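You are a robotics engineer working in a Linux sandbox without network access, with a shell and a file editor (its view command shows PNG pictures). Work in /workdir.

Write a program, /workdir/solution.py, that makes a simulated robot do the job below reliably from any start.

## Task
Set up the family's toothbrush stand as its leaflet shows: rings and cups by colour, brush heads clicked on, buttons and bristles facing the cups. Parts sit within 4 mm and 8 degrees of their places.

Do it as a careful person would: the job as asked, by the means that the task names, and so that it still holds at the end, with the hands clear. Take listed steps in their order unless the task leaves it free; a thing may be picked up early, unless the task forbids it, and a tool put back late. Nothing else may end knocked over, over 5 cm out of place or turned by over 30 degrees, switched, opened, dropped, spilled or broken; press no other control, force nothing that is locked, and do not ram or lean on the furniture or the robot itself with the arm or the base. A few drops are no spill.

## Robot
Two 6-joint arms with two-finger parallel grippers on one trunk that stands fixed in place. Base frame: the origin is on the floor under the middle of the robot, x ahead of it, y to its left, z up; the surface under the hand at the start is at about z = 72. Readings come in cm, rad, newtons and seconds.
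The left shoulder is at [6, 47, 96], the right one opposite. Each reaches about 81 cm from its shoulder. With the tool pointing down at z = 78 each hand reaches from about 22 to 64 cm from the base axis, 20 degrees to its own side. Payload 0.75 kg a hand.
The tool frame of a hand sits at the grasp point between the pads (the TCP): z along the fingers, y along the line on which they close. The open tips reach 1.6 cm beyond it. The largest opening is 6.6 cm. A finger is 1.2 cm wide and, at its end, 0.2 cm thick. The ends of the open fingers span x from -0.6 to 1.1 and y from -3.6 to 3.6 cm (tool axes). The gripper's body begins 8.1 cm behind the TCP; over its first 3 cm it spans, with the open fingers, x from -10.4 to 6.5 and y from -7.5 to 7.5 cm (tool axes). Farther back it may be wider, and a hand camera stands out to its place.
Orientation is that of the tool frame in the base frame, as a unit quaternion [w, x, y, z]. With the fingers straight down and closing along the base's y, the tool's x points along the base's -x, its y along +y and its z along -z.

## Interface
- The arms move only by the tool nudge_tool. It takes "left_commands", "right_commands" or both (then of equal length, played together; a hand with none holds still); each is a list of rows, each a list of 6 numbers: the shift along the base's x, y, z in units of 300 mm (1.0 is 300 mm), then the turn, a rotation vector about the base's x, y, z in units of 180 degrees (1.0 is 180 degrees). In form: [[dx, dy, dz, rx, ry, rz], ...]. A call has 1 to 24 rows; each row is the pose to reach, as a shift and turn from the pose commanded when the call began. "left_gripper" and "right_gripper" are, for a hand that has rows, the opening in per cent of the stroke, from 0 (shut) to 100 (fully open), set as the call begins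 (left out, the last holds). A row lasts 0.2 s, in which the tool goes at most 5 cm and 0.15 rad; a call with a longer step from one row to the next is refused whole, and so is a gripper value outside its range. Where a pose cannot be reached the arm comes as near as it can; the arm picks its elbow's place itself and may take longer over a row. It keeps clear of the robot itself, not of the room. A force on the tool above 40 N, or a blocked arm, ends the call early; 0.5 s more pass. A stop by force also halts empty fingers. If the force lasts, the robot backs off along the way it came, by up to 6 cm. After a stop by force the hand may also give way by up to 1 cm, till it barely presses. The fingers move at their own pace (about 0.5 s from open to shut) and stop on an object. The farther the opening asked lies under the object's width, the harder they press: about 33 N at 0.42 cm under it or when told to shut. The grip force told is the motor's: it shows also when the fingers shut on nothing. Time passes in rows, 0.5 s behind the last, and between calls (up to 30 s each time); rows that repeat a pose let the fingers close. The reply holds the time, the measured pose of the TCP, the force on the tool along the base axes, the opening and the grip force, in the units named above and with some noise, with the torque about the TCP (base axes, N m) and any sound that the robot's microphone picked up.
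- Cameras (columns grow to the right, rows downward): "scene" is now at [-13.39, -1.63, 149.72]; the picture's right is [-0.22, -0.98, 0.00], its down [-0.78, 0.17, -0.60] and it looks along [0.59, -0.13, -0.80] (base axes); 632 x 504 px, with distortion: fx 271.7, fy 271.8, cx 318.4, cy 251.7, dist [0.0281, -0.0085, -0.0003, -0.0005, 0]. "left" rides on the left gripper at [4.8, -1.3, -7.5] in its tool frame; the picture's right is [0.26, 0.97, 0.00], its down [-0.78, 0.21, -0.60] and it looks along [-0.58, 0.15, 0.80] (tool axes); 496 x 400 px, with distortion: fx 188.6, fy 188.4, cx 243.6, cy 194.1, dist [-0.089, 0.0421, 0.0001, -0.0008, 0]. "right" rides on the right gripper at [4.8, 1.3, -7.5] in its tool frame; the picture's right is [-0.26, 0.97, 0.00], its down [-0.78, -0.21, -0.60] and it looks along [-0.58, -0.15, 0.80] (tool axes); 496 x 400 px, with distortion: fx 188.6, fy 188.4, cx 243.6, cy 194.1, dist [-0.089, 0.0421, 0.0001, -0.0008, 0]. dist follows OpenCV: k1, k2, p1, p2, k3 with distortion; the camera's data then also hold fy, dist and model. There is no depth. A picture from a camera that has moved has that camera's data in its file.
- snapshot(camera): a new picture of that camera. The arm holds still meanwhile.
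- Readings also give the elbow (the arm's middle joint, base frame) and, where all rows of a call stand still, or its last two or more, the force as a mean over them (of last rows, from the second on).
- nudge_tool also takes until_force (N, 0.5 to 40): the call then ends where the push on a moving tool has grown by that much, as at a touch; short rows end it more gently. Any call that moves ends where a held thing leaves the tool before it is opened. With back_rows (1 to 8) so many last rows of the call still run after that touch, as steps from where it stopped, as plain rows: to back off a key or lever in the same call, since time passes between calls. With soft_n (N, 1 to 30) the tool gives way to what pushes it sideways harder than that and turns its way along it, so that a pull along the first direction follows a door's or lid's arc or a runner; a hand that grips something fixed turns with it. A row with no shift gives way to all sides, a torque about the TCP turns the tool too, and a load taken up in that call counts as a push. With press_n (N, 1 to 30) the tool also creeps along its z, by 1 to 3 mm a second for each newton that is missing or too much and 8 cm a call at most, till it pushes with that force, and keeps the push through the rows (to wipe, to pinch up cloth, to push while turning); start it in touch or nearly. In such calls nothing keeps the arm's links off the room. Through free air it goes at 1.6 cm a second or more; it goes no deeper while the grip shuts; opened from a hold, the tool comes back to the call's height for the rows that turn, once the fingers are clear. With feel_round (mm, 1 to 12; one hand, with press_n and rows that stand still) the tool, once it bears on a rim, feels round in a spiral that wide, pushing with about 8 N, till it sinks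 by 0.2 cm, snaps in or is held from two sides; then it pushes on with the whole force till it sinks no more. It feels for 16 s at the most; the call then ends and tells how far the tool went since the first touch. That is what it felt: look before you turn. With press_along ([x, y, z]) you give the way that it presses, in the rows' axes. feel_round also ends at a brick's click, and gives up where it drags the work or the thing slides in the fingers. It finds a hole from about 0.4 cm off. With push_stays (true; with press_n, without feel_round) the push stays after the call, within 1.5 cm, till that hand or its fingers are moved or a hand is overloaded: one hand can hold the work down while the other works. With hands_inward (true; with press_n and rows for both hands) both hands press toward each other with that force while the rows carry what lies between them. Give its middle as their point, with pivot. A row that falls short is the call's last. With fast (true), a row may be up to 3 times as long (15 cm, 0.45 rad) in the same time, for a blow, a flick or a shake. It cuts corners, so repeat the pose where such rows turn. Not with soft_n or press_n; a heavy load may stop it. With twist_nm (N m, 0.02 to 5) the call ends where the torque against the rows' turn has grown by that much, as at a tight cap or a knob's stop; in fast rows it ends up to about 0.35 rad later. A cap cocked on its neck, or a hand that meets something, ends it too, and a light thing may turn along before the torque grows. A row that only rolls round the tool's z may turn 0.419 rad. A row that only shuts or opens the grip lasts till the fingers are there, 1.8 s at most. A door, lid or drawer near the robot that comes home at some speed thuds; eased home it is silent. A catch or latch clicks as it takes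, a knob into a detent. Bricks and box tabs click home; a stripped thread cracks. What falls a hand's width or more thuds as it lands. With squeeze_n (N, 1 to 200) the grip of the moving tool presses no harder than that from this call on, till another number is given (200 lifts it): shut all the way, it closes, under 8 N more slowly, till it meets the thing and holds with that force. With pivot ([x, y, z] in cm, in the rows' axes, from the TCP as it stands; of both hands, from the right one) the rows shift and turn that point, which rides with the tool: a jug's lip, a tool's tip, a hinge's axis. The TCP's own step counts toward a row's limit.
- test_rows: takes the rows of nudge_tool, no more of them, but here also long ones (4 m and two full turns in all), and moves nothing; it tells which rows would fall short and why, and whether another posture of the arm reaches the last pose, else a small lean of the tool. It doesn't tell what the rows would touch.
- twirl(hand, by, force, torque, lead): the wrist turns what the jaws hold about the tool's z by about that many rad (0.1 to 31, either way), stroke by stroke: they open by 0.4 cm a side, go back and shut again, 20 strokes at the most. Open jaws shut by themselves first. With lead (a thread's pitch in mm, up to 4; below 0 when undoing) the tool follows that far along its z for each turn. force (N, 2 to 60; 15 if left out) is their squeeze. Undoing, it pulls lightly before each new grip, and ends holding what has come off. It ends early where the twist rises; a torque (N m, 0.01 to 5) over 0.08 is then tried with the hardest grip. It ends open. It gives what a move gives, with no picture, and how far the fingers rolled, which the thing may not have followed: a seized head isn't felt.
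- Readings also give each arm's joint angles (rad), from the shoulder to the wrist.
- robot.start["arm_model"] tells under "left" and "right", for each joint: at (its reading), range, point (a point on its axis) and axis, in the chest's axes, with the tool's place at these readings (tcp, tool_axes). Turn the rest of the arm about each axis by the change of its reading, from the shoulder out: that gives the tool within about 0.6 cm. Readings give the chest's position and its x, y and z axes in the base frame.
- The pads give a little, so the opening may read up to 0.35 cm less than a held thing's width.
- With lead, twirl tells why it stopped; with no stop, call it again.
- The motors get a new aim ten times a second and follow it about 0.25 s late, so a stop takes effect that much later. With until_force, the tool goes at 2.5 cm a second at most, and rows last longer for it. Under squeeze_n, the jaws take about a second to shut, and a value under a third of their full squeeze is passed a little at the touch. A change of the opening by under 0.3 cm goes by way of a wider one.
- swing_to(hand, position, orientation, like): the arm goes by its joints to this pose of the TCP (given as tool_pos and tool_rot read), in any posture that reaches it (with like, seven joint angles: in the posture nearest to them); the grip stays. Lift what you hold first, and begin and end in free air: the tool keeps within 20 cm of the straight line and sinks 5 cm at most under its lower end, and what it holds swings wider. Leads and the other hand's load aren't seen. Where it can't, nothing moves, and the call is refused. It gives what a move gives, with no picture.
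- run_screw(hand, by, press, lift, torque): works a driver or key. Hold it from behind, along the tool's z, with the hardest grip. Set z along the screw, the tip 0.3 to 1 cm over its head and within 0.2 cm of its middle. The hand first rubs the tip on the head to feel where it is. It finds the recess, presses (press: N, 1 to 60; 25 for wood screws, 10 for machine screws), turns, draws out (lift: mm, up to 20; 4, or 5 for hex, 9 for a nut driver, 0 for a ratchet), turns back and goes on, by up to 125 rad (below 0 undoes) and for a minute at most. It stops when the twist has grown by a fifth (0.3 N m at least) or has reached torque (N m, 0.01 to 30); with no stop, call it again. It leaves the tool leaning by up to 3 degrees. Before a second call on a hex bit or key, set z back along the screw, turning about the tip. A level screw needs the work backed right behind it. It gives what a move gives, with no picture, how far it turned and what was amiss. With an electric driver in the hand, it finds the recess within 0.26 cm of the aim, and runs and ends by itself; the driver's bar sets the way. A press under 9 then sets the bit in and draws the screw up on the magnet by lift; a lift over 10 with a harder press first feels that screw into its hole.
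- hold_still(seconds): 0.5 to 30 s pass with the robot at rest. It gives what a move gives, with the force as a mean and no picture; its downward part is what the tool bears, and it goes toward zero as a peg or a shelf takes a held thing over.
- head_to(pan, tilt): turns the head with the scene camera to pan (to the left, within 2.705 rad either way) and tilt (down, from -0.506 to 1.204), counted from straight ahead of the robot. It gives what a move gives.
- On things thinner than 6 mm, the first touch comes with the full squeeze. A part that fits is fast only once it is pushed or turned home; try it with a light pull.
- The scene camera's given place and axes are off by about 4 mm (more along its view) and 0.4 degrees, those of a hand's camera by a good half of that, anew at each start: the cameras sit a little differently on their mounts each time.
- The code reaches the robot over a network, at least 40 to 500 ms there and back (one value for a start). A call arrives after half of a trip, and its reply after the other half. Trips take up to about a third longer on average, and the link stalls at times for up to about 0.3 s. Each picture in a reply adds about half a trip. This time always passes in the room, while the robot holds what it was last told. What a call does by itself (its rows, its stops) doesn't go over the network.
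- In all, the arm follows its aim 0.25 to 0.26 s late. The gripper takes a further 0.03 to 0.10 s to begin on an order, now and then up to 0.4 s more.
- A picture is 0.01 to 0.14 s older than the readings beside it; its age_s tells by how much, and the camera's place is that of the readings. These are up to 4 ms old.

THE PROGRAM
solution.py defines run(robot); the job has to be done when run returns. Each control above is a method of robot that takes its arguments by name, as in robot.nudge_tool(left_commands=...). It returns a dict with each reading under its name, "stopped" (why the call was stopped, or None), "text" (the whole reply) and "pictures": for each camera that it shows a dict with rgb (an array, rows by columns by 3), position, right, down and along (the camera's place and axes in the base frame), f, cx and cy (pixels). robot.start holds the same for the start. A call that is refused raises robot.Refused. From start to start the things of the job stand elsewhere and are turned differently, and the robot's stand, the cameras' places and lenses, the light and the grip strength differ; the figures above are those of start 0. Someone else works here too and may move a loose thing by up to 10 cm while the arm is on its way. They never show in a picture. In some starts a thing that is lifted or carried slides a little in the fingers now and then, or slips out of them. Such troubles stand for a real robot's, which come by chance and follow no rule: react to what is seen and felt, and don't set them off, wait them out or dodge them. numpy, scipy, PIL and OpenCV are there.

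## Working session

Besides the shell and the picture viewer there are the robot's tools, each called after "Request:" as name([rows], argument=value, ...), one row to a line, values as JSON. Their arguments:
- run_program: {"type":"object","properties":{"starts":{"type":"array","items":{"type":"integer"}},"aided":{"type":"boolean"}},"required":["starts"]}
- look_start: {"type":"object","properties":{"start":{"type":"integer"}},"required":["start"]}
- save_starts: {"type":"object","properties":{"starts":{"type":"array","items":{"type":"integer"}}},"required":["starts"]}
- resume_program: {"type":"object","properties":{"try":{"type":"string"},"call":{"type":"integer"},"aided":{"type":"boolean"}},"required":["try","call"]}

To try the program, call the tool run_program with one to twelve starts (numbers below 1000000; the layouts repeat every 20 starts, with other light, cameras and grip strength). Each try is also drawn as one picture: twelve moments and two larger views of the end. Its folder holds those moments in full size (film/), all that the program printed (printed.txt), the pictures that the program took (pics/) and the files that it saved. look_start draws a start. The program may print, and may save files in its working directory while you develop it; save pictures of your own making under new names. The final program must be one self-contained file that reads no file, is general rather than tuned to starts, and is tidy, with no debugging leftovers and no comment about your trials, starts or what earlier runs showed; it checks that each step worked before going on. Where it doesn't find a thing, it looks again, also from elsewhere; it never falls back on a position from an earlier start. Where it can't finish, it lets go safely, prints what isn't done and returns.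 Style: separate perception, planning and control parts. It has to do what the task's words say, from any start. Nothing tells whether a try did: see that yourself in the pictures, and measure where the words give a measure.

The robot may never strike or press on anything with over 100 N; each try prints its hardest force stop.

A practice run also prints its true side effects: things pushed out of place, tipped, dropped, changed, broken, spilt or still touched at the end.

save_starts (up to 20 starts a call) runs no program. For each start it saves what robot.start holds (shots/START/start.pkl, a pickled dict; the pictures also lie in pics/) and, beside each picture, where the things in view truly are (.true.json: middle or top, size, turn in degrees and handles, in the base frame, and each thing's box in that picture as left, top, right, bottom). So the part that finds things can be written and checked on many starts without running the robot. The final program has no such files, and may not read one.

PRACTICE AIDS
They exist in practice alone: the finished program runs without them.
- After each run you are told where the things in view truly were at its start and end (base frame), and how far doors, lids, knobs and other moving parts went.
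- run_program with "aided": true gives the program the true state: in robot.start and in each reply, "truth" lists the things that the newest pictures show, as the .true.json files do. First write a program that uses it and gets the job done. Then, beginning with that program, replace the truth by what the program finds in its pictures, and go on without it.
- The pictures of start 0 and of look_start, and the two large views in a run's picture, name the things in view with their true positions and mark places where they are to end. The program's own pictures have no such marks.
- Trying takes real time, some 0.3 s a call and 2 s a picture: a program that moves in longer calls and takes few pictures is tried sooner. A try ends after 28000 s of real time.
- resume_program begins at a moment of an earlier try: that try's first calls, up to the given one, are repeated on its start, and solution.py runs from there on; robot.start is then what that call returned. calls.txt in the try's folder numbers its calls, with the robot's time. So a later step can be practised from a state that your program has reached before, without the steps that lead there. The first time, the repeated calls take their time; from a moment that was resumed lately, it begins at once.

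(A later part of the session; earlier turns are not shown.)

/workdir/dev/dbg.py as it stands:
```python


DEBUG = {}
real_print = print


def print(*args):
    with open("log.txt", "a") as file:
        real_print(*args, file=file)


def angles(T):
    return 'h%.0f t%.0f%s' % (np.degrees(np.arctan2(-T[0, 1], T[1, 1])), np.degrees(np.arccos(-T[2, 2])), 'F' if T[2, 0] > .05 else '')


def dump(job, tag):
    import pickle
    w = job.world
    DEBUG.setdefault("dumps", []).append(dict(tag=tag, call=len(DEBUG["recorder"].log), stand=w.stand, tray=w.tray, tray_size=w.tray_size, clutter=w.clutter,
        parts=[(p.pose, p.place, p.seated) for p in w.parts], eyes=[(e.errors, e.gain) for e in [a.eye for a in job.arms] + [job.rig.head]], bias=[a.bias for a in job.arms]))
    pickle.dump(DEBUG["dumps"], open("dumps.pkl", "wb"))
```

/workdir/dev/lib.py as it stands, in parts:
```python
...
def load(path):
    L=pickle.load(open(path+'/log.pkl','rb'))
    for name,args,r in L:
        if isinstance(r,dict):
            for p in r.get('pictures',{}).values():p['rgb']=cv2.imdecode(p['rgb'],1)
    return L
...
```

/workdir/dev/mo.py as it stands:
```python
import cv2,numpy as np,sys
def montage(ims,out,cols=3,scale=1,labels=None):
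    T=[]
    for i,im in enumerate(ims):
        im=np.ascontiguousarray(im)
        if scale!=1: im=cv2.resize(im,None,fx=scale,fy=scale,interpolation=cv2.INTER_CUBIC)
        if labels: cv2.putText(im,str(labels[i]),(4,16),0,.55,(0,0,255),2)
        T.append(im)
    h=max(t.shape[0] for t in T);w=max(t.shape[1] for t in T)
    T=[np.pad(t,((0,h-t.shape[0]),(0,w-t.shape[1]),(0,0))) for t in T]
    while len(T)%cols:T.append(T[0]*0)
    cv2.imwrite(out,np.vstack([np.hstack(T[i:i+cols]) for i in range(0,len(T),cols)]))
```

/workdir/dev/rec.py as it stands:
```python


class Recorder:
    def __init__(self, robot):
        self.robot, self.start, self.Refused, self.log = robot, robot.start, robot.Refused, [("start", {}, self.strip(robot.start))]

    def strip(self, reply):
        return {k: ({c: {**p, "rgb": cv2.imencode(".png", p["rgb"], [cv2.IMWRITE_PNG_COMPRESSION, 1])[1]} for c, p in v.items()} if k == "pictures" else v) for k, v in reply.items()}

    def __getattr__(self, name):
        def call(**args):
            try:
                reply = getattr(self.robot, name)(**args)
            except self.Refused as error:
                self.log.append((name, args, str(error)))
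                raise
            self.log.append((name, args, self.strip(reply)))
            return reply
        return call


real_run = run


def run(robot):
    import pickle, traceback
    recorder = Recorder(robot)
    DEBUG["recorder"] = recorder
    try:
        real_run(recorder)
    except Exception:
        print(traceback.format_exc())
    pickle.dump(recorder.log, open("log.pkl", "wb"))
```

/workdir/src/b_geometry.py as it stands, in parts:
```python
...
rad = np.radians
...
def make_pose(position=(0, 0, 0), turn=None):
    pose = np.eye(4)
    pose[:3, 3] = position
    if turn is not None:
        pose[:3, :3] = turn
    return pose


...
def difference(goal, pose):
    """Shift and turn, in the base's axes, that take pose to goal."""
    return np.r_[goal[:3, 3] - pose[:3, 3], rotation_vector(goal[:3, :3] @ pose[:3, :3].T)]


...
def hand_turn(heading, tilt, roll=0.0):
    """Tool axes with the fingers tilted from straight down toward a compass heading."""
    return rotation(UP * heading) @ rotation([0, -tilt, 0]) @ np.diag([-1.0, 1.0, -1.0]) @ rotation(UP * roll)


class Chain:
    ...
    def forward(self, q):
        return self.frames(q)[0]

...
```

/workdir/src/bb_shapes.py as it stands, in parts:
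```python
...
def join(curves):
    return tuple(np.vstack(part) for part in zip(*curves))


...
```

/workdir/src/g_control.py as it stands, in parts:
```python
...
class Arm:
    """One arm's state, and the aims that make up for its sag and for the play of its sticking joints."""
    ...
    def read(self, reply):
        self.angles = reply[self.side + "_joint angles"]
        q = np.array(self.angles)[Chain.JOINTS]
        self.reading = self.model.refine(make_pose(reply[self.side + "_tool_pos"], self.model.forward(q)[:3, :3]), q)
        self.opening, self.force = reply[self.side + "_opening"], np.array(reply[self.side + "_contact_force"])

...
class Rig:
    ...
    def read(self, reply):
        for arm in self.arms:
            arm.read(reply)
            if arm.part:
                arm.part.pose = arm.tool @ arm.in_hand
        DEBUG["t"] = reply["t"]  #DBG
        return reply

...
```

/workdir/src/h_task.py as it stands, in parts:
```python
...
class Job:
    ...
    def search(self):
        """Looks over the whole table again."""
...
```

```bash
cd /workdir; export OMP_NUM_THREADS=1 OPENBLAS_NUM_THREADS=1; cat > dev/t50.py <<'E'
exec(open('/workdir/dev/lib.py').read())
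for run in sys.argv[1:]:
    L=pickle.load(open(f'runs/{run}/log.pkl','rb'));last=None
    for i,(n,a,r) in enumerate(L):
        if isinstance(r,str): print(run,i,n,'REFUSED',r[:300]);continue
        t=r.get('text','')
        if 'out of reach' in t or r.get('stopped'):
            s='left' if 'left_commands' in a else 'right'
            msg=[l for l in t.split('\n') if 'reach' in l or 'stop' in l.lower()]
            if last is None or i-last>12: print(run,i,s,r[s+'_tool_pos'],r[s+'_tool_rot'],r[s+'_joint angles'],r[s+'_elbow'],msg)
            last=i
E
python3 dev/t50.py 015_start0 015_start1 015_start2 015_start10 | cut -c1-600; tail -12 runs/015_start0/log.txt; tail -12 runs/015_start1/log.txt
```

```text
015_start0 230 left [23.4, 7.84, 81.3] [0.319, -0.07, 0.945, 0.03] [1.44, 0.543, 0.0, 1.824, -0.815, 0.988, 2.128] [8.81, 26.55, 118.38] ["left hand out of reach, approached as far as the arm can: row 5 (row 5: the arm would meet the robot's body; short by 0.8 cm and 0.0 rad)"]
015_start1 258 right [27.02, -9.55, 80.54] [0.308, 0.176, 0.934, -0.034] [1.337, 0.565, 0.0, 1.803, -0.782, 0.986, 2.225] [10.85, -26.52, 118.01] ["right hand out of reach, approached as far as the arm can: row 5 (row 5: the arm would meet the robot's body; short by 0.5 cm and 0.0 rad)"]
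015_start2 213 right [26.47, -8.28, 79.93] [0.261, 0.041, 0.965, -0.003] [1.311, 0.52, 0.0, 1.868, -0.761, 0.794, 1.951] [11.06, -27.55, 119.08] ["right hand out of reach, approached as far as the arm can: row 5 (row 5: the arm would meet the robot's body; short by 0.6 cm and 0.0 rad)"]
015_start10 481 right [25.96, -6.09, 79.58] [0.279, 0.256, 0.926, -0.007] [1.353, 0.642, 0.0, 1.658, -0.681, 1.009, 2.313] [11.17, -24.76, 116.53] ["right hand out of reach, approached as far as the arm can: row 6 (row 6: the arm would meet the robot's body; short by 0.6 cm and 0.0 rad)"]
015_start10 1471 left [26.76, 6.32, 82.43] [0.388, -0.115, 0.914, 0.033] [1.417, 0.623, 0.0, 1.702, -0.929, 1.108, 2.231] [9.59, 24.93, 116.84] ["left hand out of reach, approached as far as the arm can: row 4 (row 4: the arm would meet the robot's body; short by 0.5 cm and 0.0 rad)"]
015_start10 1521 left [26.73, 6.44, 82.37] [0.386, -0.112, 0.915, 0.028] [1.415, 0.614, 0.0, 1.721, -0.937, 1.087, 2.239] [9.39, 25.2, 117.16] ["left hand out of reach, approached as far as the arm can: row 4 (row 4: the arm would meet the robot's body; short by 0.4 cm and 0.0 rad)"]
015_start10 1571 left [26.75, 6.39, 82.42] [0.389, -0.11, 0.914, 0.031] [1.417, 0.618, 0.0, 1.716, -0.939, 1.096, 2.232] [9.36, 25.2, 117.19] ["left hand out of reach, approached as far as the arm can: row 4 (row 4: the arm would meet the robot's body; short by 0.5 cm and 0.0 rad)"]
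015_start10 1621 left [26.7, 6.34, 82.27] [0.385, -0.113, 0.916, 0.028] [1.417, 0.618, 0.0, 1.714, -0.932, 1.089, 2.236] [9.34, 24.92, 116.97] ["left hand out of reach, approached as far as the arm can: row 5 (row 5: the arm would meet the robot's body; short by 1.0 cm and 0.0 rad)"]
    Job(robot).do()
    ~~~~~~~~~~~~~^^
  File "solution.py", line 1968, in do
    self.park(arm)
    ~~~~~~~~~^^^^^
  File "solution.py", line 1713, in park
    self.go(arm, arm.stance(*PARKED))
    ~~~~~~~^^^^^^^^^^^^^^^^^^^^^^^^^^
  File "solution.py", line 1703, in go
    raise Trouble(f"no way was found for the {arm.side} arm")
<run_path>.Trouble: no way was found for the right arm

    Job(robot).do()
    ~~~~~~~~~~~~~^^
  File "solution.py", line 1968, in do
    self.park(arm)
    ~~~~~~~~~^^^^^
  File "solution.py", line 1713, in park
    self.go(arm, arm.stance(*PARKED))
    ~~~~~~~^^^^^^^^^^^^^^^^^^^^^^^^^^
  File "solution.py", line 1703, in go
    raise Trouble(f"no way was found for the {arm.side} arm")
<run_path>.Trouble: no way was found for the right arm
```

```bash
cd /workdir; ls runs/015_start0/ runs/015_start0/film; cat dev/base.py | head -60; cat build.py
```

```text
runs/015_start0/:
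calls.txt
dumps.pkl
film
film.png
log.pkl
log.txt
pics
printed.txt
solution.py

runs/015_start0/film:
00_0s.png
01_106s.png
02_260s.png
03_482s.png
04_599s.png
05_768s.png
06_1031s.png
07_1218s.png
08_1369s.png
09_1486s.png
10_1669s.png
11_1819s.png
import numpy as np, pickle, time
from scipy.spatial.transform import Rotation as Rot

def quat_R(q): return Rot.from_quat([q[1],q[2],q[3],q[0]]).as_matrix()
def R_quat(R):
    x,y,z,w=Rot.from_matrix(R).as_quat(); return [float(w),float(x),float(y),float(z)]
def tool_R(az,tilt,roll=0):
    """fingers tilted by tilt from straight down toward azimuth az (deg)"""
    R0=np.diag([-1.,1,-1])
    return Rot.from_euler('z',az,degrees=True).as_matrix()@Rot.from_euler('y',-tilt,degrees=True).as_matrix()@R0@Rot.from_euler('z',roll,degrees=True).as_matrix()
LOG=[]
class Arm:
    def __init__(s,robot,side):
        s.r=robot;s.side=side;s.last=robot.start
        s.p=np.array(robot.start[side+'_tool_pos']);s.R=quat_R(robot.start[side+'_tool_rot'])
    def go(s,p,R,grip=None,step=4.0,hold=1,**kw):
        p=np.array(p,float);d=p-s.p;rv=Rot.from_matrix(R@s.R.T).as_rotvec()
        n=max(1,int(np.ceil(max(np.linalg.norm(d)/step,np.linalg.norm(rv)/0.13))))
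        rows=[list(d*(i+1)/n/30)+list(rv*(i+1)/n/np.pi) for i in range(n)]
        rows+= [rows[-1]]*min(hold,24-n)
        a={s.side+'_commands':[[float(x) for x in r] for r in rows]}
        if grip is not None:a[s.side+'_gripper']=grip
        r=s.r.nudge_tool(**a,**kw);s.p=p;s.R=R;s.last=r
        LOG.append(('go',s.side,p,R,{k:v for k,v in r.items()}))
        return r
    def snap(s,cam=None):
        r=s.r.snapshot(camera=cam or s.side);LOG.append(('snap',cam or s.side,s.p,s.R,dict(r)));return r
def save(): pickle.dump(LOG,open('log.pkl','wb'))

class Kin:
    def __init__(s,m,chest=(0,0,96.)):
        keep=[0,1,3,4,5,6]
        s.at=np.array(m['at'])[keep];s.rng=np.array(m['range'])[keep]
        s.pt=np.array(m['point'])[keep]+chest;s.ax=np.array(m['axis'])[keep];s.ax/=np.linalg.norm(s.ax,axis=1)[:,None]
        s.tcp=np.array(m['tcp'])+chest;s.R=Rot.from_matrix(np.array(m['tool_axes']).T).as_matrix()
    def fk(s,q,full=False):
        R=np.eye(3);t=np.zeros(3);P=[];A=[]
        for i in range(6):
            a=R@s.ax[i];p=R@s.pt[i]+t;P.append(p);A.append(a)
            Q=Rot.from_rotvec(a*(q[i]-s.at[i])).as_matrix()
            R=Q@R;t=Q@(t-p)+p
        if full:return R@s.tcp+t,R@s.R,np.array(P),np.array(A)
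        return R@s.tcp+t,R@s.R
    def ik(s,p,R,q):
        q=np.array(q,float)
        for it in range(60):
            pp,RR,P,A=s.fk(q,True)
            e=np.r_[p-pp,20*Rot.from_matrix(R@RR.T).as_rotvec()]
            if np.abs(e).max()<1e-4:return q,True
            J=np.vstack([np.cross(A,pp-P).T,20*A.T])
            d=np.linalg.solve(J.T@J+0.05*np.eye(6),J.T@e)
            q=np.clip(q+d*min(1,.4/np.abs(d).max()),s.rng[:,0],s.rng[:,1])
        return q,False
def q6(r,side): return np.array(r[side+'_joint angles'])[[0,1,3,4,5,6]]
import glob,sys,re
mode=sys.argv[1] if len(sys.argv)>1 else 'dev'
src=''.join(open(f).read() for f in sorted(glob.glob('/workdir/src/*.py')))
if mode=='final':
    src=''.join(l for l in src.splitlines(True) if '#DBG' not in l)
else:
    src+=open('/workdir/dev/dbg.py').read()
    if mode!='dev': src+=open(mode).read()
    src+=open('/workdir/dev/rec.py').read()
open('/workdir/solution.py','w').write(src);compile(src,'solution.py','exec');print(len(src.splitlines()),'lines')
```

View /workdir/runs/015_start1/film.png

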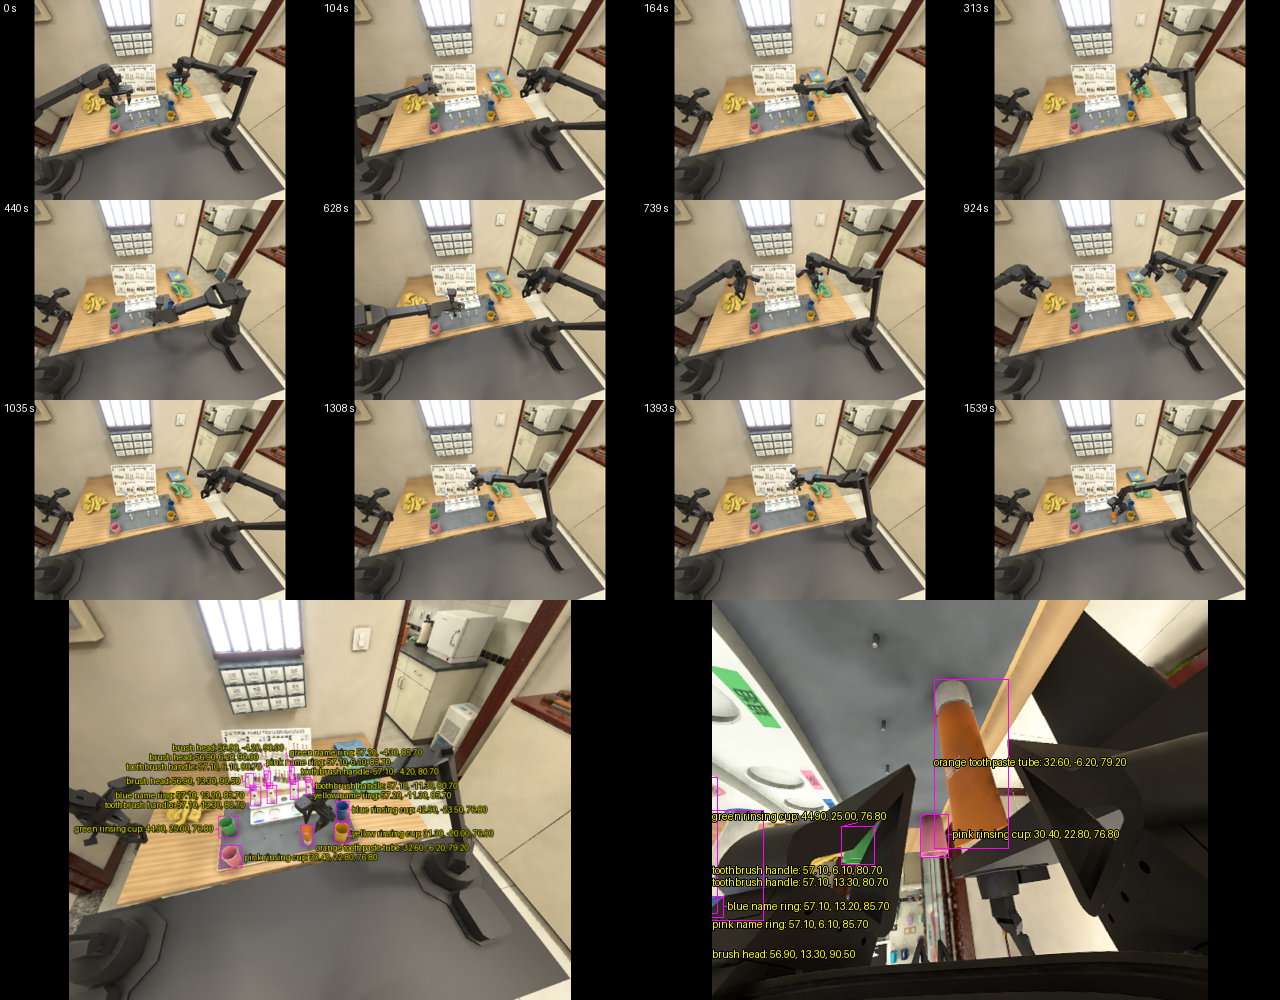

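```bash
cd /workdir; cat > dev/exp20.py <<'E'

def run(robot):
    import pickle
    arm = Arm("left", robot.start)
    here = arm.model.forward(arm.reading)
    out = []
    def row(p): return (difference(p, here) / np.repeat([30, np.pi], 3)).tolist()
    for heading, tilt, roll in ((0, 0, 0), (0, 20, 0), (0, 35, 0), (0, 50, 0), (-45, 35, 0), (-90, 35, 0), (-90, 0, 0), (-45, 50, 0), (-90, 66, 0), (0, 35, 180), (-135, 35, 0)):
        for y in (0, 25):
            for x in (14, 17, 20, 22, 24, 26, 28, 30, 33, 36):
                turn = hand_turn(rad(heading), rad(tilt), rad(roll))
                try:
                    r = robot.test_rows(left_commands=[row(make_pose((38, 17, 97), turn)), row(make_pose((x, y, 97), turn)), row(make_pose((x, y, 70), turn))])
                    text = r["text"]
                except robot.Refused as e:
                    text = "REFUSED " + str(e)
                out.append((heading, tilt, roll, x, y, text))
    pickle.dump(out, open("body.pkl", "wb"))
E
python3 build.py dev/exp20.py
```

```text
2044 lines
```

Request:
run_program(starts=[0])

```text
start 0: the program ran to its end; ended at 46 s after 220 calls; force stops 0; side effects: none; picture: runs/016_start0/film.png
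truly, at the start (base frame, cm): toothbrush handle middle [57.5, 22.0, 80.1], turned -65.0 degrees; blue name ring middle [27.2, -0.8, 73.0], turned -31.0 degrees; blue rinsing cup middle [42.8, -25.4, 76.8], turned -102.0 degrees; toothbrush handle middle [57.5, -20.5, 80.1], turned -130.0 degrees; pink name ring middle [25.7, 8.6, 72.4], turned 111.0 degrees; pink rinsing cup middle [29.2, 19.7, 76.8], turned -80.0 degrees; toothbrush handle middle [52.0, 27.2, 80.1], turned -105.0 degrees; green name ring middle [26.7, -6.8, 72.4], turned 157.0 degrees; green rinsing cup middle [38.7, 24.5, 76.8], turned 154.0 degrees; toothbrush handle middle [52.0, -25.2, 80.1], turned -35.0 degrees; yellow name ring middle [33.9, 3.0, 73.3], turned 28.0 degrees; yellow rinsing cup middle [32.3, -13.6, 76.8], turned 99.0 degrees; orange toothpaste tube middle [39.5, -17.1, 79.2], turned -4.0 degrees; brush head middle [38.3, 11.6, 76.7], turned -120.0 degrees; brush head middle [38.3, 4.4, 76.7], turned -70.0 degrees; brush head middle [38.4, -2.7, 76.7], turned -40.0 degrees
truly, at the end (base frame, cm): toothbrush handle middle [57.5, 22.0, 80.1], turned -65.0 degrees; blue name ring middle [27.2, -0.8, 73.0], turned -31.0 degrees; blue rinsing cup middle [42.8, -25.4, 76.8], turned -102.0 degrees; toothbrush handle middle [57.5, -20.5, 80.1], turned -130.0 degrees; pink name ring middle [25.7, 8.6, 72.4], turned 111.0 degrees; pink rinsing cup middle [29.2, 19.7, 76.8], turned -80.0 degrees; toothbrush handle middle [52.0, 27.2, 80.1], turned -105.0 degrees; green name ring middle [26.7, -6.8, 72.4], turned 157.0 degrees; green rinsing cup middle [38.7, 24.5, 76.8], turned 154.0 degrees; toothbrush handle middle [52.0, -25.2, 80.1], turned -35.0 degrees; yellow name ring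 middle [33.9, 3.0, 73.3], turned 28.0 degrees; yellow rinsing cup middle [32.3, -13.6, 76.8], turned 99.0 degrees; orange toothpaste tube middle [39.5, -17.1, 79.2], turned -4.0 degrees; brush head middle [38.3, 11.6, 76.7], turned -120.0 degrees; brush head middle [38.3, 4.4, 76.7], turned -70.0 degrees; brush head middle [38.4, -2.7, 76.7], turned -40.0 degrees
```

```bash
cd /workdir; python3 - <<'E'
import pickle,re
o=pickle.load(open('runs/016_start0/body.pkl','rb'))
print(o[2][-1][:900]);print(o[9][-1][:500])
for i in range(0,len(o),10):
    s=[]
    for h,t,r,x,y,txt in o[i:i+10]:
        m=re.search(r'row 3[^;]*; short by ([\d.]+)',txt)
        s.append('%d:%s%s'%(x,'%.1f'%(70+float(m.group(1))) if m else '-','' if 'body' in txt or not m else '?')+('!' if 'row 2' in txt or 'row 1' in txt else ''))
    print(h,t,r,y,' '.join(s))
E
```

```text
left hand would fall short: row 3 (row 3: the arm would meet the robot's body; short by 8.7 cm and 0.0 rad; no clear posture reaches the last pose from here; it does with the tool turned by [0.0, 0.524, 0.0] rad about the base axes)
every row is in reach
0 0 0 0 14:84.6 17:84.6 20:78.7 22:75.9 24:74.6 26:- 28:- 30:- 33:- 36:-
0 0 0 25 14:84.6 17:84.6 20:78.7 22:75.9 24:74.8 26:- 28:- 30:- 33:- 36:-
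0 20 0 0 14:84.8 17:84.8 20:80.9 22:78.7 24:78.2 26:77.5 28:- 30:- 33:- 36:-
0 20 0 25 14:84.8 17:84.8 20:81.0 22:78.7 24:78.3 26:77.7 28:- 30:- 33:- 36:-
0 35 0 0 14:84.6 17:84.6 20:81.7 22:80.6 24:80.2 26:80.2 28:73.4 30:71.4 33:- 36:-
0 35 0 25 14:84.6 17:84.7 20:81.9 22:80.8 24:80.4 26:80.4 28:74.1 30:71.5 33:- 36:-
0 50 0 0 14:84.5 17:84.2 20:82.5 22:82.5 24:82.5 26:82.5 28:82.3 30:76.9 33:74.7 36:-
0 50 0 25 14:84.5 17:84.0 20:82.6 22:82.6 24:82.6 26:82.6 28:82.5 30:77.0 33:72.8? 36:71.2?
-45 35 0 0 14:84.5 17:84.5 20:84.2 22:82.4 24:80.8 26:79.2 28:- 30:- 33:- 36:-
-45 35 0 25 14:84.5 17:84.5 20:84.0 22:82.4 24:85.3? 26:85.5? 28:85.5? 30:85.3? 33:- 36:-
-90 35 0 0 14:84.6 17:84.5 20:84.6 22:82.5 24:77.7 26:- 28:- 30:- 33:- 36:-
-90 35 0 25 14:84.6 17:84.7 20:84.5 22:83.0 24:77.6 26:- 28:- 30:- 33:- 36:-
-90 0 0 0 14:84.5 17:84.4 20:84.2 22:82.2 24:75.2 26:- 28:- 30:- 33:- 36:-
-90 0 0 25 14:84.5 17:84.2 20:84.2 22:82.3 24:75.4 26:- 28:- 30:- 33:- 36:-
-45 50 0 0 14:84.4 17:84.4 20:83.9 22:83.0 24:82.6 26:82.1 28:78.6 30:72.8 33:- 36:-
-45 50 0 25 14:84.4 17:84.3 20:83.9 22:82.8 24:83.5? 26:93.3? 28:93.5? 30:81.4? 33:79.1? 36:76.7?
-90 66 0 0 14:85.5 17:85.5 20:84.2 22:83.4 24:81.3 26:- 28:- 30:- 33:- 36:-
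-90 66 0 25 14:87.1 17:85.9? 20:84.8? 22:83.6? 24:82.4? 26:81.3? 28:79.0? 30:76.8? 33:73.1? 36:-
0 35 180 0 14:84.2 17:83.9 20:81.7 22:80.6 24:80.6 26:80.6 28:80.7 30:80.7 33:79.7 36:-
0 35 180 25 14:84.2 17:84.1 20:81.9 22:80.7 24:80.7 26:80.7 28:80.7 30:80.7 33:79.7 36:-
-135 35 0 0 14:84.5 17:84.5 20:84.5 22:- 24:- 26:- 28:- 30:- 33:- 36:-
-135 35 0 25 14:84.5 17:84.5 20:84.5 22:- 24:- 26:- 28:- 30:- 33:- 36:-
```

```bash
cd /workdir; export OMP_NUM_THREADS=1 OPENBLAS_NUM_THREADS=1
cat > dev/t51.py <<'E'
# truth of a kind of part through a run
exec(open('/workdir/dev/lib.py').read())
run,kind,i0,i1=sys.argv[1],sys.argv[2],int(sys.argv[3]),int(sys.argv[4])
L=pickle.load(open(f'runs/{run}/log.pkl','rb'));last=None
for i,(n,a,r) in enumerate(L):
    if i0<=i<i1 and isinstance(r,dict) and n=='snapshot':
        T=r.get('truth');T=T['things'] if isinstance(T,dict) else T
        s=sorted('(%.1f %.1f %.1f y%.0f)'%(*t['centre'],t['yaw']) for t in T if kind in t['name'] and (t['centre'][2]>77.5 or len(sys.argv)>5))
        if s!=last:print(i,a['camera'],' '.join(s))
        last=s
E
python3 dev/t51.py 015_start1 head 356 405 all; python3 dev/t51.py 015_start1 head 605 745; python3 - <<'E'
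import pickle
L=pickle.load(open('/workdir/runs/015_start1/log.pkl','rb'))
print(L[381-2][2]['truth'])
E
```

```text
361 left (38.3 11.6 76.7 y-120) (38.3 4.4 76.7 y-70) (38.4 -2.7 76.7 y-40)
372 left (38.3 11.6 76.7 y-120) (38.3 4.4 80.1 y-71) (38.4 -2.7 76.7 y-40)
379 left (38.3 11.6 76.7 y-120) (38.4 -2.7 76.7 y-40) (57.2 6.6 93.2 y-88)
382 left (38.3 11.6 76.7 y-120) (38.4 -2.7 76.7 y-40) (57.1 6.4 93.0 y-88)
383 right (38.3 11.6 76.7 y-120) (38.4 -2.7 76.7 y-40) (57.1 6.5 93.0 y-88)
385 left (38.3 11.6 76.7 y-120) (38.4 -2.7 76.7 y-40) (56.8 6.7 92.9 y-88)
402 left (38.3 11.6 76.7 y-120) (38.4 -2.7 76.7 y-40) (56.9 6.2 90.0 y-91)
605 right (56.9 6.2 90.0 y-91)
618 left (38.3 -2.5 79.7 y-41) (56.9 6.2 90.0 y-91)
624 left (56.9 6.1 90.0 y-91) (57.2 -3.7 92.9 y-88)
627 left (56.6 -3.4 92.9 y-89) (56.9 6.1 90.0 y-91)
636 left (56.6 -3.5 92.8 y-89) (56.9 6.1 90.0 y-91)
652 left (56.9 -4.3 90.0 y-88) (56.9 6.1 90.0 y-91)
666 left (38.4 11.5 79.9 y-122) (56.9 -4.3 90.0 y-88) (56.9 6.1 90.0 y-91)
674 left (56.8 13.5 93.1 y-88) (56.9 -4.3 90.0 y-88) (56.9 6.1 90.0 y-91)
690 left (56.9 -4.3 90.0 y-88) (56.9 13.3 90.5 y-92) (56.9 6.1 90.0 y-91)
735 right (56.9 -4.2 90.0 y-88) (56.9 13.3 90.5 y-92) (56.9 6.2 90.0 y-91)
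[{'name': 'toothbrush handle', 'centre': [57.1, 6.1, 80.7], 'size': [2.6, 2.6, 14.4], 'yaw': -87.0, 'tilt': 0, 'foot_top_z': [73.5, 87.9]}, {'name': 'blue name ring', 'centre': [57.2, 13.3, 85.7], 'size': [2.4, 2.3, 0.9], 'yaw': -114.0, 'tilt': 0, 'foot_top_z': [85.3, 86.2]}, {'name': 'blue rinsing cup', 'centre': [42.5, -23.5, 76.8], 'size': [5.8, 5.8, 7.8], 'yaw': -90.0, 'tilt': 0, 'foot_top_z': [72.9, 80.7]}, {'name': 'toothbrush handle', 'centre': [57.1, -4.2, 80.7], 'size': [2.6, 2.6, 14.4], 'yaw': -89.0, 'tilt': 0, 'foot_top_z': [73.5, 87.9]}, {'name': 'pink name ring', 'centre': [57.2, 6.1, 85.7], 'size': [2.4, 2.3, 0.9], 'yaw': 154.0, 'tilt': 0, 'foot_top_z': [85.3, 86.2]}, {'name': 'pink rinsing cup', 'centre': [30.4, 22.8, 76.8], 'size': [5.8, 5.8, 7.8], 'yaw': -72.0, 'tilt': 0, 'foot_top_z': [72.9, 80.7]}, {'name': 'toothbrush handle', 'centre': [57.2, 13.3, 80.7], 'size': [2.6, 2.6, 14.4], 'yaw': -90.0, 'tilt': 0, 'foot_top_z': [73.5, 87.9]}, {'name': 'green name ring', 'centre': [57.1, -4.1, 85.7], 'size': [2.4, 2.3, 0.9], 'yaw': -102.0, 'tilt': 0, 'foot_top_z': [85.3, 86.2]}, {'name': 'green rinsing cup', 'centre': [44.9, 25.0, 76.8], 'size': [5.8, 5.8, 7.8], 'yaw': -26.0, 'tilt': 0, 'foot_top_z': [72.9, 80.7]}, {'name': 'toothbrush handle', 'centre': [57.2, -11.3, 80.7], 'size': [2.6, 2.6, 14.4], 'yaw': -89.0, 'tilt': 0, 'foot_top_z': [73.5, 87.9]}, {'name': 'yellow name ring', 'centre': [57.1, -11.4, 85.7], 'size': [2.4, 2.3, 0.9], 'yaw': -39.0, 'tilt': 0, 'foot_top_z': [85.3, 86.2]}, {'name': 'yellow rinsing cup', 'centre': [31.3, -20.0, 76.8], 'size': [5.8, 5.8, 7.8], 'yaw': 98.0, 'tilt': 0, 'foot_top_z': [72.9, 80.7]}, {'name': 'orange toothpaste tube', 'centre': [47.9, -33.9, 78.3], 'size': [4.5, 3.0, 12.7], 'yaw': 92.0, 'tilt': 0, 'foot_top_z': [72.0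, 84.7]}, {'name': 'brush head', 'centre': [38.3, 11.6, 76.7], 'size': [1.4, 1.8, 7.6], 'yaw': -120.0, 'tilt': 0, 'foot_top_z': [72.9, 80.5]}, {'name': 'brush head', 'centre': [57.2, 6.6, 93.2], 'size': [1.4, 1.8, 7.6], 'yaw': -88.0, 'tilt': 5, 'foot_top_z': [89.4, 97.1]}, {'name': 'brush head', 'centre': [38.4, -2.7, 76.7], 'size': [1.4, 1.8, 7.6], 'yaw': -40.0, 'tilt': 0, 'foot_top_z': [72.9, 80.5]}]
```

```bash
cd /workdir; export OMP_NUM_THREADS=1 OPENBLAS_NUM_THREADS=1; grep -v "cand\|glide\|goal fit\|presence\|STOP\|out of reach" runs/015_start0/log.txt | awk '/^yellow ring 3/{f=1} f' | grep -v "^   at [0-9]" | cut -c1-150 | head -90;  python3 dev/t51.py 015_start0 head 340 2000
```

```text
yellow ring 3 right final 0.8 h20 t35 h50 t35 619.2 322
   seen 0.80 mark 0.00 n 83 [ 0.01 -0.09  0.07] lean 0.2 turn 0.0
   at grasp [-0.9  0.5 -0.8]
   gripped 2.25 2.32 [-1.3  0.4 -1.1]
   held 0.78 n 56 spread 0.10 [ 0.08  0.03 -0.17] [-0.   1.1  0. ] 2.25
   held 0.61 n 88 spread 0.04 [0.06 0.03 0.  ] [-0.   1.2  0. ] 2.24
   hover aside 0.24 above 0.10 lean 0.7 turn 0.0 701.1 346
   down [-0.5 -1.2 -1.8] [3.2 3.  2. ] 709.3 349
   seat 0.63 mark 1.00 aside 0.03 above -0.00 lean 0.5 turn 0.0 713.4 353
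head 1 left final 0.7 h-4 t34 h-20 t35 713.4 353
   seen 0.62 mark 0.71 n 62 [-0.08 -0.07 -0.04] lean 0.2 turn -4.1
   at grasp [-0.   1.2 -1. ]
   gripped 1.18 1.38 [-1.2 -0.  -0.9]
   held 0.60 n 38 spread 0.13 [0.01 0.01 0.33] [-0.4  2.4  0.3] 1.18
   mark [(np.float64(-28.6), np.float64(0.0))]
   held 0.63 n 79 spread 0.04 [ 0.07 -0.02 -0.2 ] [-0. -0.  0.] 1.18
   mark [(np.float64(29.1), np.float64(0.71)), (np.float64(-19.4), np.float64(0.4))]
   hover aside 0.06 above 0.01 lean 0.2 turn -0.1 764.8 377
   down [ 5.  -3.3  4.9] [-0.1 -0.7  2.6] 773.6 382
   press 4 [-1.4 -0.3 -1. ] [-1.9  2.2  7.4] [ 0.  0. -0.  9.  4.  1.] {} False
   press 8 [-3.1  1.2 -2.7] [ 0.4  0.2 10.1] [-2. -0.  1. 23. 13. -2.] {} False
   press 12 [-4.6  2.4 -6.5] [ 1.  -0.1 13.8] [-5.  3.  2. 39. 18. -5.] {'heard': 'snap'} False
   press 16 [-5.6  2.1 -6.7] [ 3.6 -2.  18. ] [-5.  2.  3. 46. 20. -2.] {} False
   press 20 [-6.   2.9 -6.8] [ 3.3  0.1 22.7] [-7.  1.  4. 56. 23. -3.] {} False
   press 25 [-7.2  3.4 -7.1] [ 2.6 -1.5 28.4] [-10.   0.   1.  74.  32.  -5.] {} False
   seat 0.50 mark 0.83 aside 0.01 above -0.10 lean 0.7 turn 2.4 787.5 393
head 2 right staged 2.8 h26 t24 h-40 t25 787.5 393
   seen 0.59 mark 0.79 n 60 [-0.04 -0.05  0.01] lean 0.4 turn 0.8
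   at grasp [ 0.6 -0.2  0.6]
   gripped 1.21 1.38 [-0.6  0.3  0.7]
   held 0.79 n 33 spread 0.13 [-0.03  0.01  0.28] [ 0.5 -1.2 -0.2] 1.21
   mark [(np.float64(-28.6), np.float64(0.0))]
   held 0.81 n 31 spread 0.13 [ 0.06 -0.02 -0.1 ] [ 0.1  1.5 -0. ] 1.2
   mark [(np.float64(-28.6), np.float64(0.0))]
   staged 0.79 [-0.03  0.12  0.02]
head 2 right final 1.3 h3 t42 h10 t42 856.7 417
   seen 0.49 mark 0.60 n 64 [0.03 0.05 0.01] lean 0.0 turn -9.9
   at grasp [-0.2  0.6 -1. ]
   gripped 1.2 1.38 [ 0.4  0.6 -0.4]
   held 0.85 n 37 spread 0.11 [-0.15  0.02  0.06] [-0.5 -2.6  0.4] 1.2
   mark [(np.float64(-6.3), np.float64(0.77))]
   held 0.52 n 79 spread 0.07 [ 0.04 -0.   -0.08] [ 0.   2.3 -0. ] 1.2
   mark [(np.float64(-3.2), np.float64(0.71)), (np.float64(21.8), np.float64(0.06))]
   hover aside 0.26 above -0.17 lean 2.1 turn -0.3 898.8 438
   held 0.60 n 76 spread 0.04 [ 0.09  0.03 -0.25] [ 0.  -0.4 -0. ] 1.2
   mark [(np.float64(-32.6), np.float64(0.34)), (np.float64(4.4), np.float64(0.11))]
   hover aside 0.24 above -0.30 lean 0.2 turn -0.4 902.1 441
   down [4.4 0.  5.5] [-4.2 -3.7  1.6] 911.1 446
   press 4 [-3.5 -1.2 -2.7] [-3.3 -3.   4.9] [ 0. -1.  2. 20. 13. -4.] {} False
   press 8 [-6.4 -0.8 -5.4] [-2.2 -3.1  8.4] [ -2.   0.  -1.  54.  21. -11.] {} False
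   press 12 [-7.5 -0.9 -7.6] [-0.6 -1.5 12.2] [ -5.   2.  -3.  77.  23. -17.] {'heard': 'snap'} False
   press 16 [-8.2 -1.  -7.7] [ 1.7  0.6 17.1] [ -7.   2.  -6.  90.  28. -11.] {} False
   press 20 [-10.2  -1.1  -8. ] [-1.  -3.3 22. ] [-10.  -2.  -4. 119.  32.  -9.] {} False
   press 25 [-12.5  -0.7  -9.3] [ 2.5 -0.4 27.5] [-15.  -5.  -1. 155.  31. -12.] {} False
   seat 0.62 mark 0.88 aside 0.02 above -0.05 lean 1.1 turn -10.8 925.1 457
Trying again: the head doesn't sit right.
head 2 right final 0.9 h19 t42 h30 t42 925.1 457
Trying again: the blue ring isn't seen where it was.
head 2 right final 0.9 h22 t42 h50 t42 1006.5 505
Trying again: the blue ring isn't seen where it was.
head 2 right final 0.9 h28 t42 h60 t42 1102.3 554
Trying again: the blue ring isn't seen where it was.
head 0 left final 2.0 h-125 t35 h-90 t35 1194.1 601
   seen 0.41 mark 0.81 n 64 [ 0.02 -0.03  0.  ] lean 0.5 turn -2.1
   at grasp [ 0.  -1.   1.6]
   gripped 1.3 1.21 [-0.5  0.2  1. ]
   held 0.64 n 43 spread 0.15 [-0.13 -0.08  0.18] [ 1.1 -7.5 -0.5] 1.3
   mark [(np.float64(-28.6), np.float64(0.0))]
   held 0.58 n 91 spread 0.03 [ 0.15 -0.03 -0.41] [ 0.7  7.7 -0.5] 1.3
   mark [(np.float64(18.7), np.float64(0.16)), (np.float64(16.0), np.float64(0.89))]
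   hover aside 0.08 above 0.10 lean 7.8 turn 0.1 1250.0 621
   held 0.63 n 90 spread 0.03 [ 0.04 -0.   -0.02] [ 0.   0.3 -0. ] 1.3
   mark [(np.float64(21.7), np.float64(0.18)), (np.float64(2.3), np.float64(0.93))]
   hover aside 0.21 above -0.43 lean 1.0 turn -0.2 1254.3 624
   held 0.67 n 91 spread 0.03 [ 0.01  0.   -0.02] [-0.1  0.4  0. ] 1.3
   mark [(np.float64(24.9), np.float64(0.13)), (np.float64(-1.3), np.float64(0.91))]
   hover aside 0.11 above -0.18 lean 0.6 turn -0.1 1257.3 627
   again [ 1.3 -0.8 13.1] [1.4 0.2 2.2]
   down [ 3.6 -3.7  4.5] [ 5.5 -2.5  3.6] 1267.4 633
   press 4 [-0.   3.6 -1.6] [-3.2  1.4  7.8] [ -1.  -1.   1. -18.   4.   3.] {} False
   press 8 [-0.2  5.7 -4.1] [ 1.8 -2.7 11.5] [  4.  -1.   1. -46.   4.   1.] {} False
   press 12 [-1.7  8.4 -5.5] [-1.4 -1.6 15.4] [ 10.  -4.   0. -79.  11.   4.] {'heard': 'snap'} False
   press 16 [-1.1 11.9 -6.4] [-4.6 -0.5 20.4] [  14.   -7.   -0. -112.   12.   10.] {} False
   press 20 [-0.2 15.9 -7.1] [-3.1 -1.5 27.1] [  16.   -8.   -4. -142.   18.   11.] {} False
   press 25 [ 1.9 22.1 -9.3] [ 4.  -6.7 32.2] [  16.  -10.   -1. -178.   16.    8.] {} False
   seat 0.59 mark 0.81 aside 0.13 above -0.13 lean 0.4 turn -4.1 1281.4 644
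head 3 right final 5.8 h-43 t49 h-30 t50 1281.4 644
Trying again: the blue ring isn't seen where it was.
head 3 right final 6.4 h-39 t49 h-30 t50 1368.5 691
Trying again: the blue ring isn't seen where it was.
344 right 
367 left (38.3 4.4 80.1 y-72)
375 left (56.3 7.0 93.1 y-88)
391 left (56.9 6.2 90.0 y-85)
408 right (38.3 -2.7 79.8 y-40) (56.9 6.2 90.0 y-85)
411 right (33.2 -4.4 79.5 y-106) (56.9 6.2 90.0 y-85)
416 right (56.9 6.2 90.0 y-85)
431 right (33.0 -4.5 80.0 y-107) (56.9 6.2 90.0 y-85)
436 right (56.5 -4.6 93.2 y-101) (56.9 6.1 90.0 y-85)
439 right (56.2 -4.7 92.9 y-101) (56.9 6.1 90.0 y-85)
440 left (56.1 -4.7 92.9 y-101) (56.9 6.1 90.0 y-85)
455 right (56.9 -4.2 90.0 y-107) (56.9 6.1 90.0 y-85)
613 left (38.2 11.6 80.0 y-127) (56.9 -4.2 90.0 y-107) (56.9 6.1 90.0 y-85)
619 left (56.7 13.5 93.2 y-92) (56.9 -4.2 90.0 y-107) (56.9 6.1 90.0 y-85)
622 left (56.6 13.8 92.7 y-92) (56.9 -4.2 90.0 y-107) (56.9 6.1 90.0 y-85)
625 left (56.8 13.9 93.0 y-92) (56.9 -4.2 90.0 y-107) (56.9 6.1 90.0 y-85)
642 left (56.9 -4.1 90.0 y-107) (56.9 13.4 90.0 y-109) (56.9 6.1 90.0 y-85)
```

```bash
cd /workdir; export OMP_NUM_THREADS=1 OPENBLAS_NUM_THREADS=1; python3 dev/t51.py 015_start10 head 740 1400; echo; python3 dev/t51.py 015_start1 handle 40 800 | sed 's/([0-9.]* //g' | tail -22; cat dev/t45.py
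```

```text
740 right 
758 left (38.3 4.4 80.0 y-71)
764 left (56.5 6.7 93.3 y-97)
767 left (56.7 7.1 92.8 y-97)
776 left (56.9 6.8 92.5 y-97)
792 left (56.9 6.3 90.0 y-96)
852 left (38.4 -2.3 79.7 y-39) (56.9 6.3 90.0 y-96)
854 left (38.4 -2.4 79.8 y-39) (56.9 6.3 90.0 y-96)
859 left (33.2 0.5 79.2 y-108) (56.9 6.3 90.0 y-96)
865 left (56.9 6.3 90.0 y-96)
1077 left (38.2 11.7 80.0 y-119) (56.9 6.3 90.0 y-96)
1085 left (56.8 13.6 93.1 y-88) (56.9 6.3 90.0 y-96)
1088 left (56.8 13.7 93.2 y-87) (56.9 6.3 90.0 y-96)
1105 left (56.9 13.4 90.0 y-90) (56.9 6.3 90.0 y-96)

94 right -25.2 80.1 y-35) 27.2 80.1 y-105) 6.2 80.7 y-88) -4.5 83.8 y-88)
97 right -25.2 80.1 y-35) 27.2 80.1 y-105) -4.8 83.3 y-88) 6.2 80.7 y-88)
100 right -25.2 80.1 y-35) 27.2 80.1 y-105) -4.8 83.8 y-88) 6.2 80.7 y-88)
109 right -25.2 80.1 y-35) 27.2 80.1 y-105) -4.2 80.7 y-89) 6.2 80.7 y-88)
125 left -25.2 80.1 y-35) 27.2 83.3 y-105) -4.2 80.7 y-89) 6.2 80.7 y-88)
131 left -25.2 80.1 y-35) -4.2 80.7 y-89) 6.2 80.7 y-88) 13.7 83.6 y-89)
141 left -25.2 80.1 y-35) -4.2 80.7 y-89) 13.9 83.1 y-90) 6.2 80.7 y-88)
151 left -25.2 80.1 y-35) 13.9 83.3 y-91) -4.2 80.7 y-89) 6.1 80.7 y-88)
154 left -25.2 80.1 y-35) -4.2 80.7 y-89) 14.0 83.4 y-91) 6.1 80.7 y-88)
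164 left -25.2 80.1 y-35) -4.2 80.7 y-89) 14.0 83.3 y-91) 6.1 80.7 y-88)
173 left -25.2 80.1 y-35) -4.2 80.7 y-89) 13.3 80.7 y-91) 6.1 80.7 y-88)
190 right -25.3 83.2 y-35) -4.2 80.7 y-89) 13.3 80.7 y-91) 6.1 80.7 y-88)
198 right -4.2 80.7 y-89) 13.3 80.7 y-91) 6.1 80.7 y-88) -11.6 83.7 y-88)
201 right -11.9 83.2 y-89) -4.2 80.7 y-89) 13.3 80.7 y-91) 6.1 80.7 y-88)
204 right -12.0 83.5 y-89) -4.2 80.7 y-89) 13.3 80.7 y-91) 6.1 80.7 y-88)
213 right -4.2 80.7 y-89) -11.3 80.7 y-89) 13.3 80.7 y-91) 6.1 80.7 y-88)
249 left -4.2 80.7 y-89) 6.1 80.7 y-87) -11.3 80.7 y-89) 13.3 80.7 y-91)
324 left -4.2 80.7 y-89) 6.1 80.7 y-87) -11.3 80.7 y-89) 13.3 80.7 y-90)
402 left -11.3 80.7 y-89) -4.2 80.7 y-89) 6.1 80.7 y-88) 13.3 80.7 y-90)
652 left -11.3 80.7 y-89) -4.3 80.7 y-90) 6.1 80.7 y-88) 13.3 80.7 y-90)
690 left -11.3 80.7 y-89) -4.2 80.7 y-90) 13.3 80.7 y-90) 6.1 80.7 y-88)
735 right -11.3 80.7 y-101) -4.2 80.7 y-90) 13.3 80.7 y-90) 6.1 80.7 y-88)
exec(open('/workdir/dev/lib.py').read())
out=[]
for r in sys.argv[1:]:
    L,arms,head,w=replay(r);T0=truth(int(r.split('start')[1]))
    off=np.median([p.middle-np.array(t['centre']) for t in T0 if 'handle' in t['name'] for p in w.known() if p.shape is HANDLE and np.linalg.norm(p.middle-t['centre'])<2],axis=0)
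    for i,(n,a,rep) in enumerate(L):
        if n!='snapshot' or a['camera']=='scene':continue
        v=view_at(L,arms,head,i);v.doubt=.03
        for t in rep['truth']['things'] if isinstance(rep['truth'],dict) else rep['truth']:
            sh=shape_of(t['name'])
            if not sh.mark or 'stand' in t['name']:continue
            pose=shifted(true_pose(t),off)
            if sh is HEAD:
                c=[p for p in w.known() if p.shape is HEAD and np.linalg.norm(p.middle-t['centre'])<1.2]
                if not c:continue
                pose=upright(c[0].pose[:3,3],yaw_of(pose))
            d=v.position-apply(pose,sh.mark.middle)
            if np.linalg.norm(d)>36:continue
            scr=[w]+[p for p in w.known() if np.linalg.norm((p.middle-apply(pose,sh.middle))[:2])>2]
            f=Fit(sh,pose,[v],freedom(.15,(.006,.006,0)),screens=scr)
            if f.support<.4 or f.count<25:continue
            p2,m=turn_to_mark(sh,f.pose,[f.aligned(v)],scr,.5)
            az=np.degrees(wrap(np.arctan2(d[1],d[0])-yaw_of(pose)));el=np.degrees(np.arcsin(d[2]/np.linalg.norm(d)))
            va=f.aligned(v);va.__dict__.pop('gradients',None)
            if m>0:out.append((sh.kind,az,el,np.linalg.norm(d),m,np.degrees(wrap(yaw_of(p2)-yaw_of(pose))),f.pose,va.position,va.pose,r,i))
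pickle.dump(out,open('/tmp/marks.pkl','wb'))
for k in ('handle','head'):
    print(k);print(' | '.join('%4.0f %2.0f %2.0f %.2f %+.0f'%o[1:6] for o in sorted((o for o in out if o[0]==k and o[4]>.4),key=lambda o:o[1])))
```

```bash
cd /workdir; export OMP_NUM_THREADS=1 OPENBLAS_NUM_THREADS=1; cat > dev/t52.py <<'E'
# truth near a y through calls
exec(open('/workdir/dev/lib.py').read())
run,y,i0,i1=sys.argv[1],float(sys.argv[2]),int(sys.argv[3]),int(sys.argv[4])
L=pickle.load(open(f'runs/{run}/log.pkl','rb'));last=None
for i,(n,a,r) in enumerate(L):
    if i0<=i<i1 and isinstance(r,dict):
        T=r.get('truth') or []
        s=sorted('%s(%.1f %.1f %.1f y%.0f t%s)'%(t['name'][-6:],*t['centre'],t['yaw'],t.get('tilt')) for t in T if abs(t['centre'][1]-y)<2 and t['centre'][0]>48 and 'ring' not in t['name'])
        print(i,n,r.get('heard',''),' '.join(s))
E
python3 dev/t52.py 015_start0 13.3 626 644
```

```text
626 snapshot  h head(56.8 13.9 93.0 y-92 t1) handle(57.2 13.3 80.7 y-90 t0)
627 nudge_tool  h head(56.8 13.9 93.0 y-92 t1) handle(57.2 13.3 80.7 y-90 t0)
628 nudge_tool  h head(57.0 13.9 92.9 y-91 t1) handle(57.2 13.3 80.7 y-90 t0)
629 nudge_tool  h head(56.8 13.6 92.4 y-91 t1) handle(57.2 13.3 80.7 y-90 t0)
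630 nudge_tool  h head(56.9 13.4 91.9 y-91 t2) handle(57.2 13.3 80.7 y-90 t0)
631 nudge_tool  h head(56.9 13.3 91.5 y-91 t2) handle(57.2 13.3 80.7 y-90 t0)
632 nudge_tool  h head(57.1 13.1 90.6 y-91 t2) handle(57.3 13.2 80.7 y-90 t2)
633 nudge_tool  h head(57.1 13.4 90.5 y-91 t2) handle(57.3 13.3 80.7 y-90 t1)
634 nudge_tool  h head(57.0 13.5 90.2 y-92 t4) handle(57.3 13.5 80.7 y-90 t2)
635 nudge_tool snap h head(56.9 13.7 90.0 y-92 t5) handle(57.2 13.6 80.7 y-91 t2)
636 nudge_tool  h head(56.9 14.2 90.0 y-95 t4) handle(57.2 13.7 80.7 y-92 t3)
637 nudge_tool  h head(56.9 14.7 90.0 y-99 t7) handle(57.2 13.9 80.7 y-92 t5)
638 nudge_tool  handle(57.3 14.1 80.8 y-93 t8)
639 nudge_tool  handle(57.3 14.0 80.8 y-93 t7)
640 nudge_tool  h head(56.8 13.3 90.1 y-109 t1) handle(57.1 13.3 80.7 y-95 t0)
641 nudge_tool  h head(56.9 13.4 90.0 y-109 t1) handle(57.1 13.3 80.7 y-95 t0)
642 snapshot  h head(56.9 13.4 90.0 y-109 t1) handle(57.1 13.3 80.7 y-95 t0)
643 snapshot  h head(56.9 13.4 90.0 y-109 t1) handle(57.1 13.3 80.7 y-95 t0)
```

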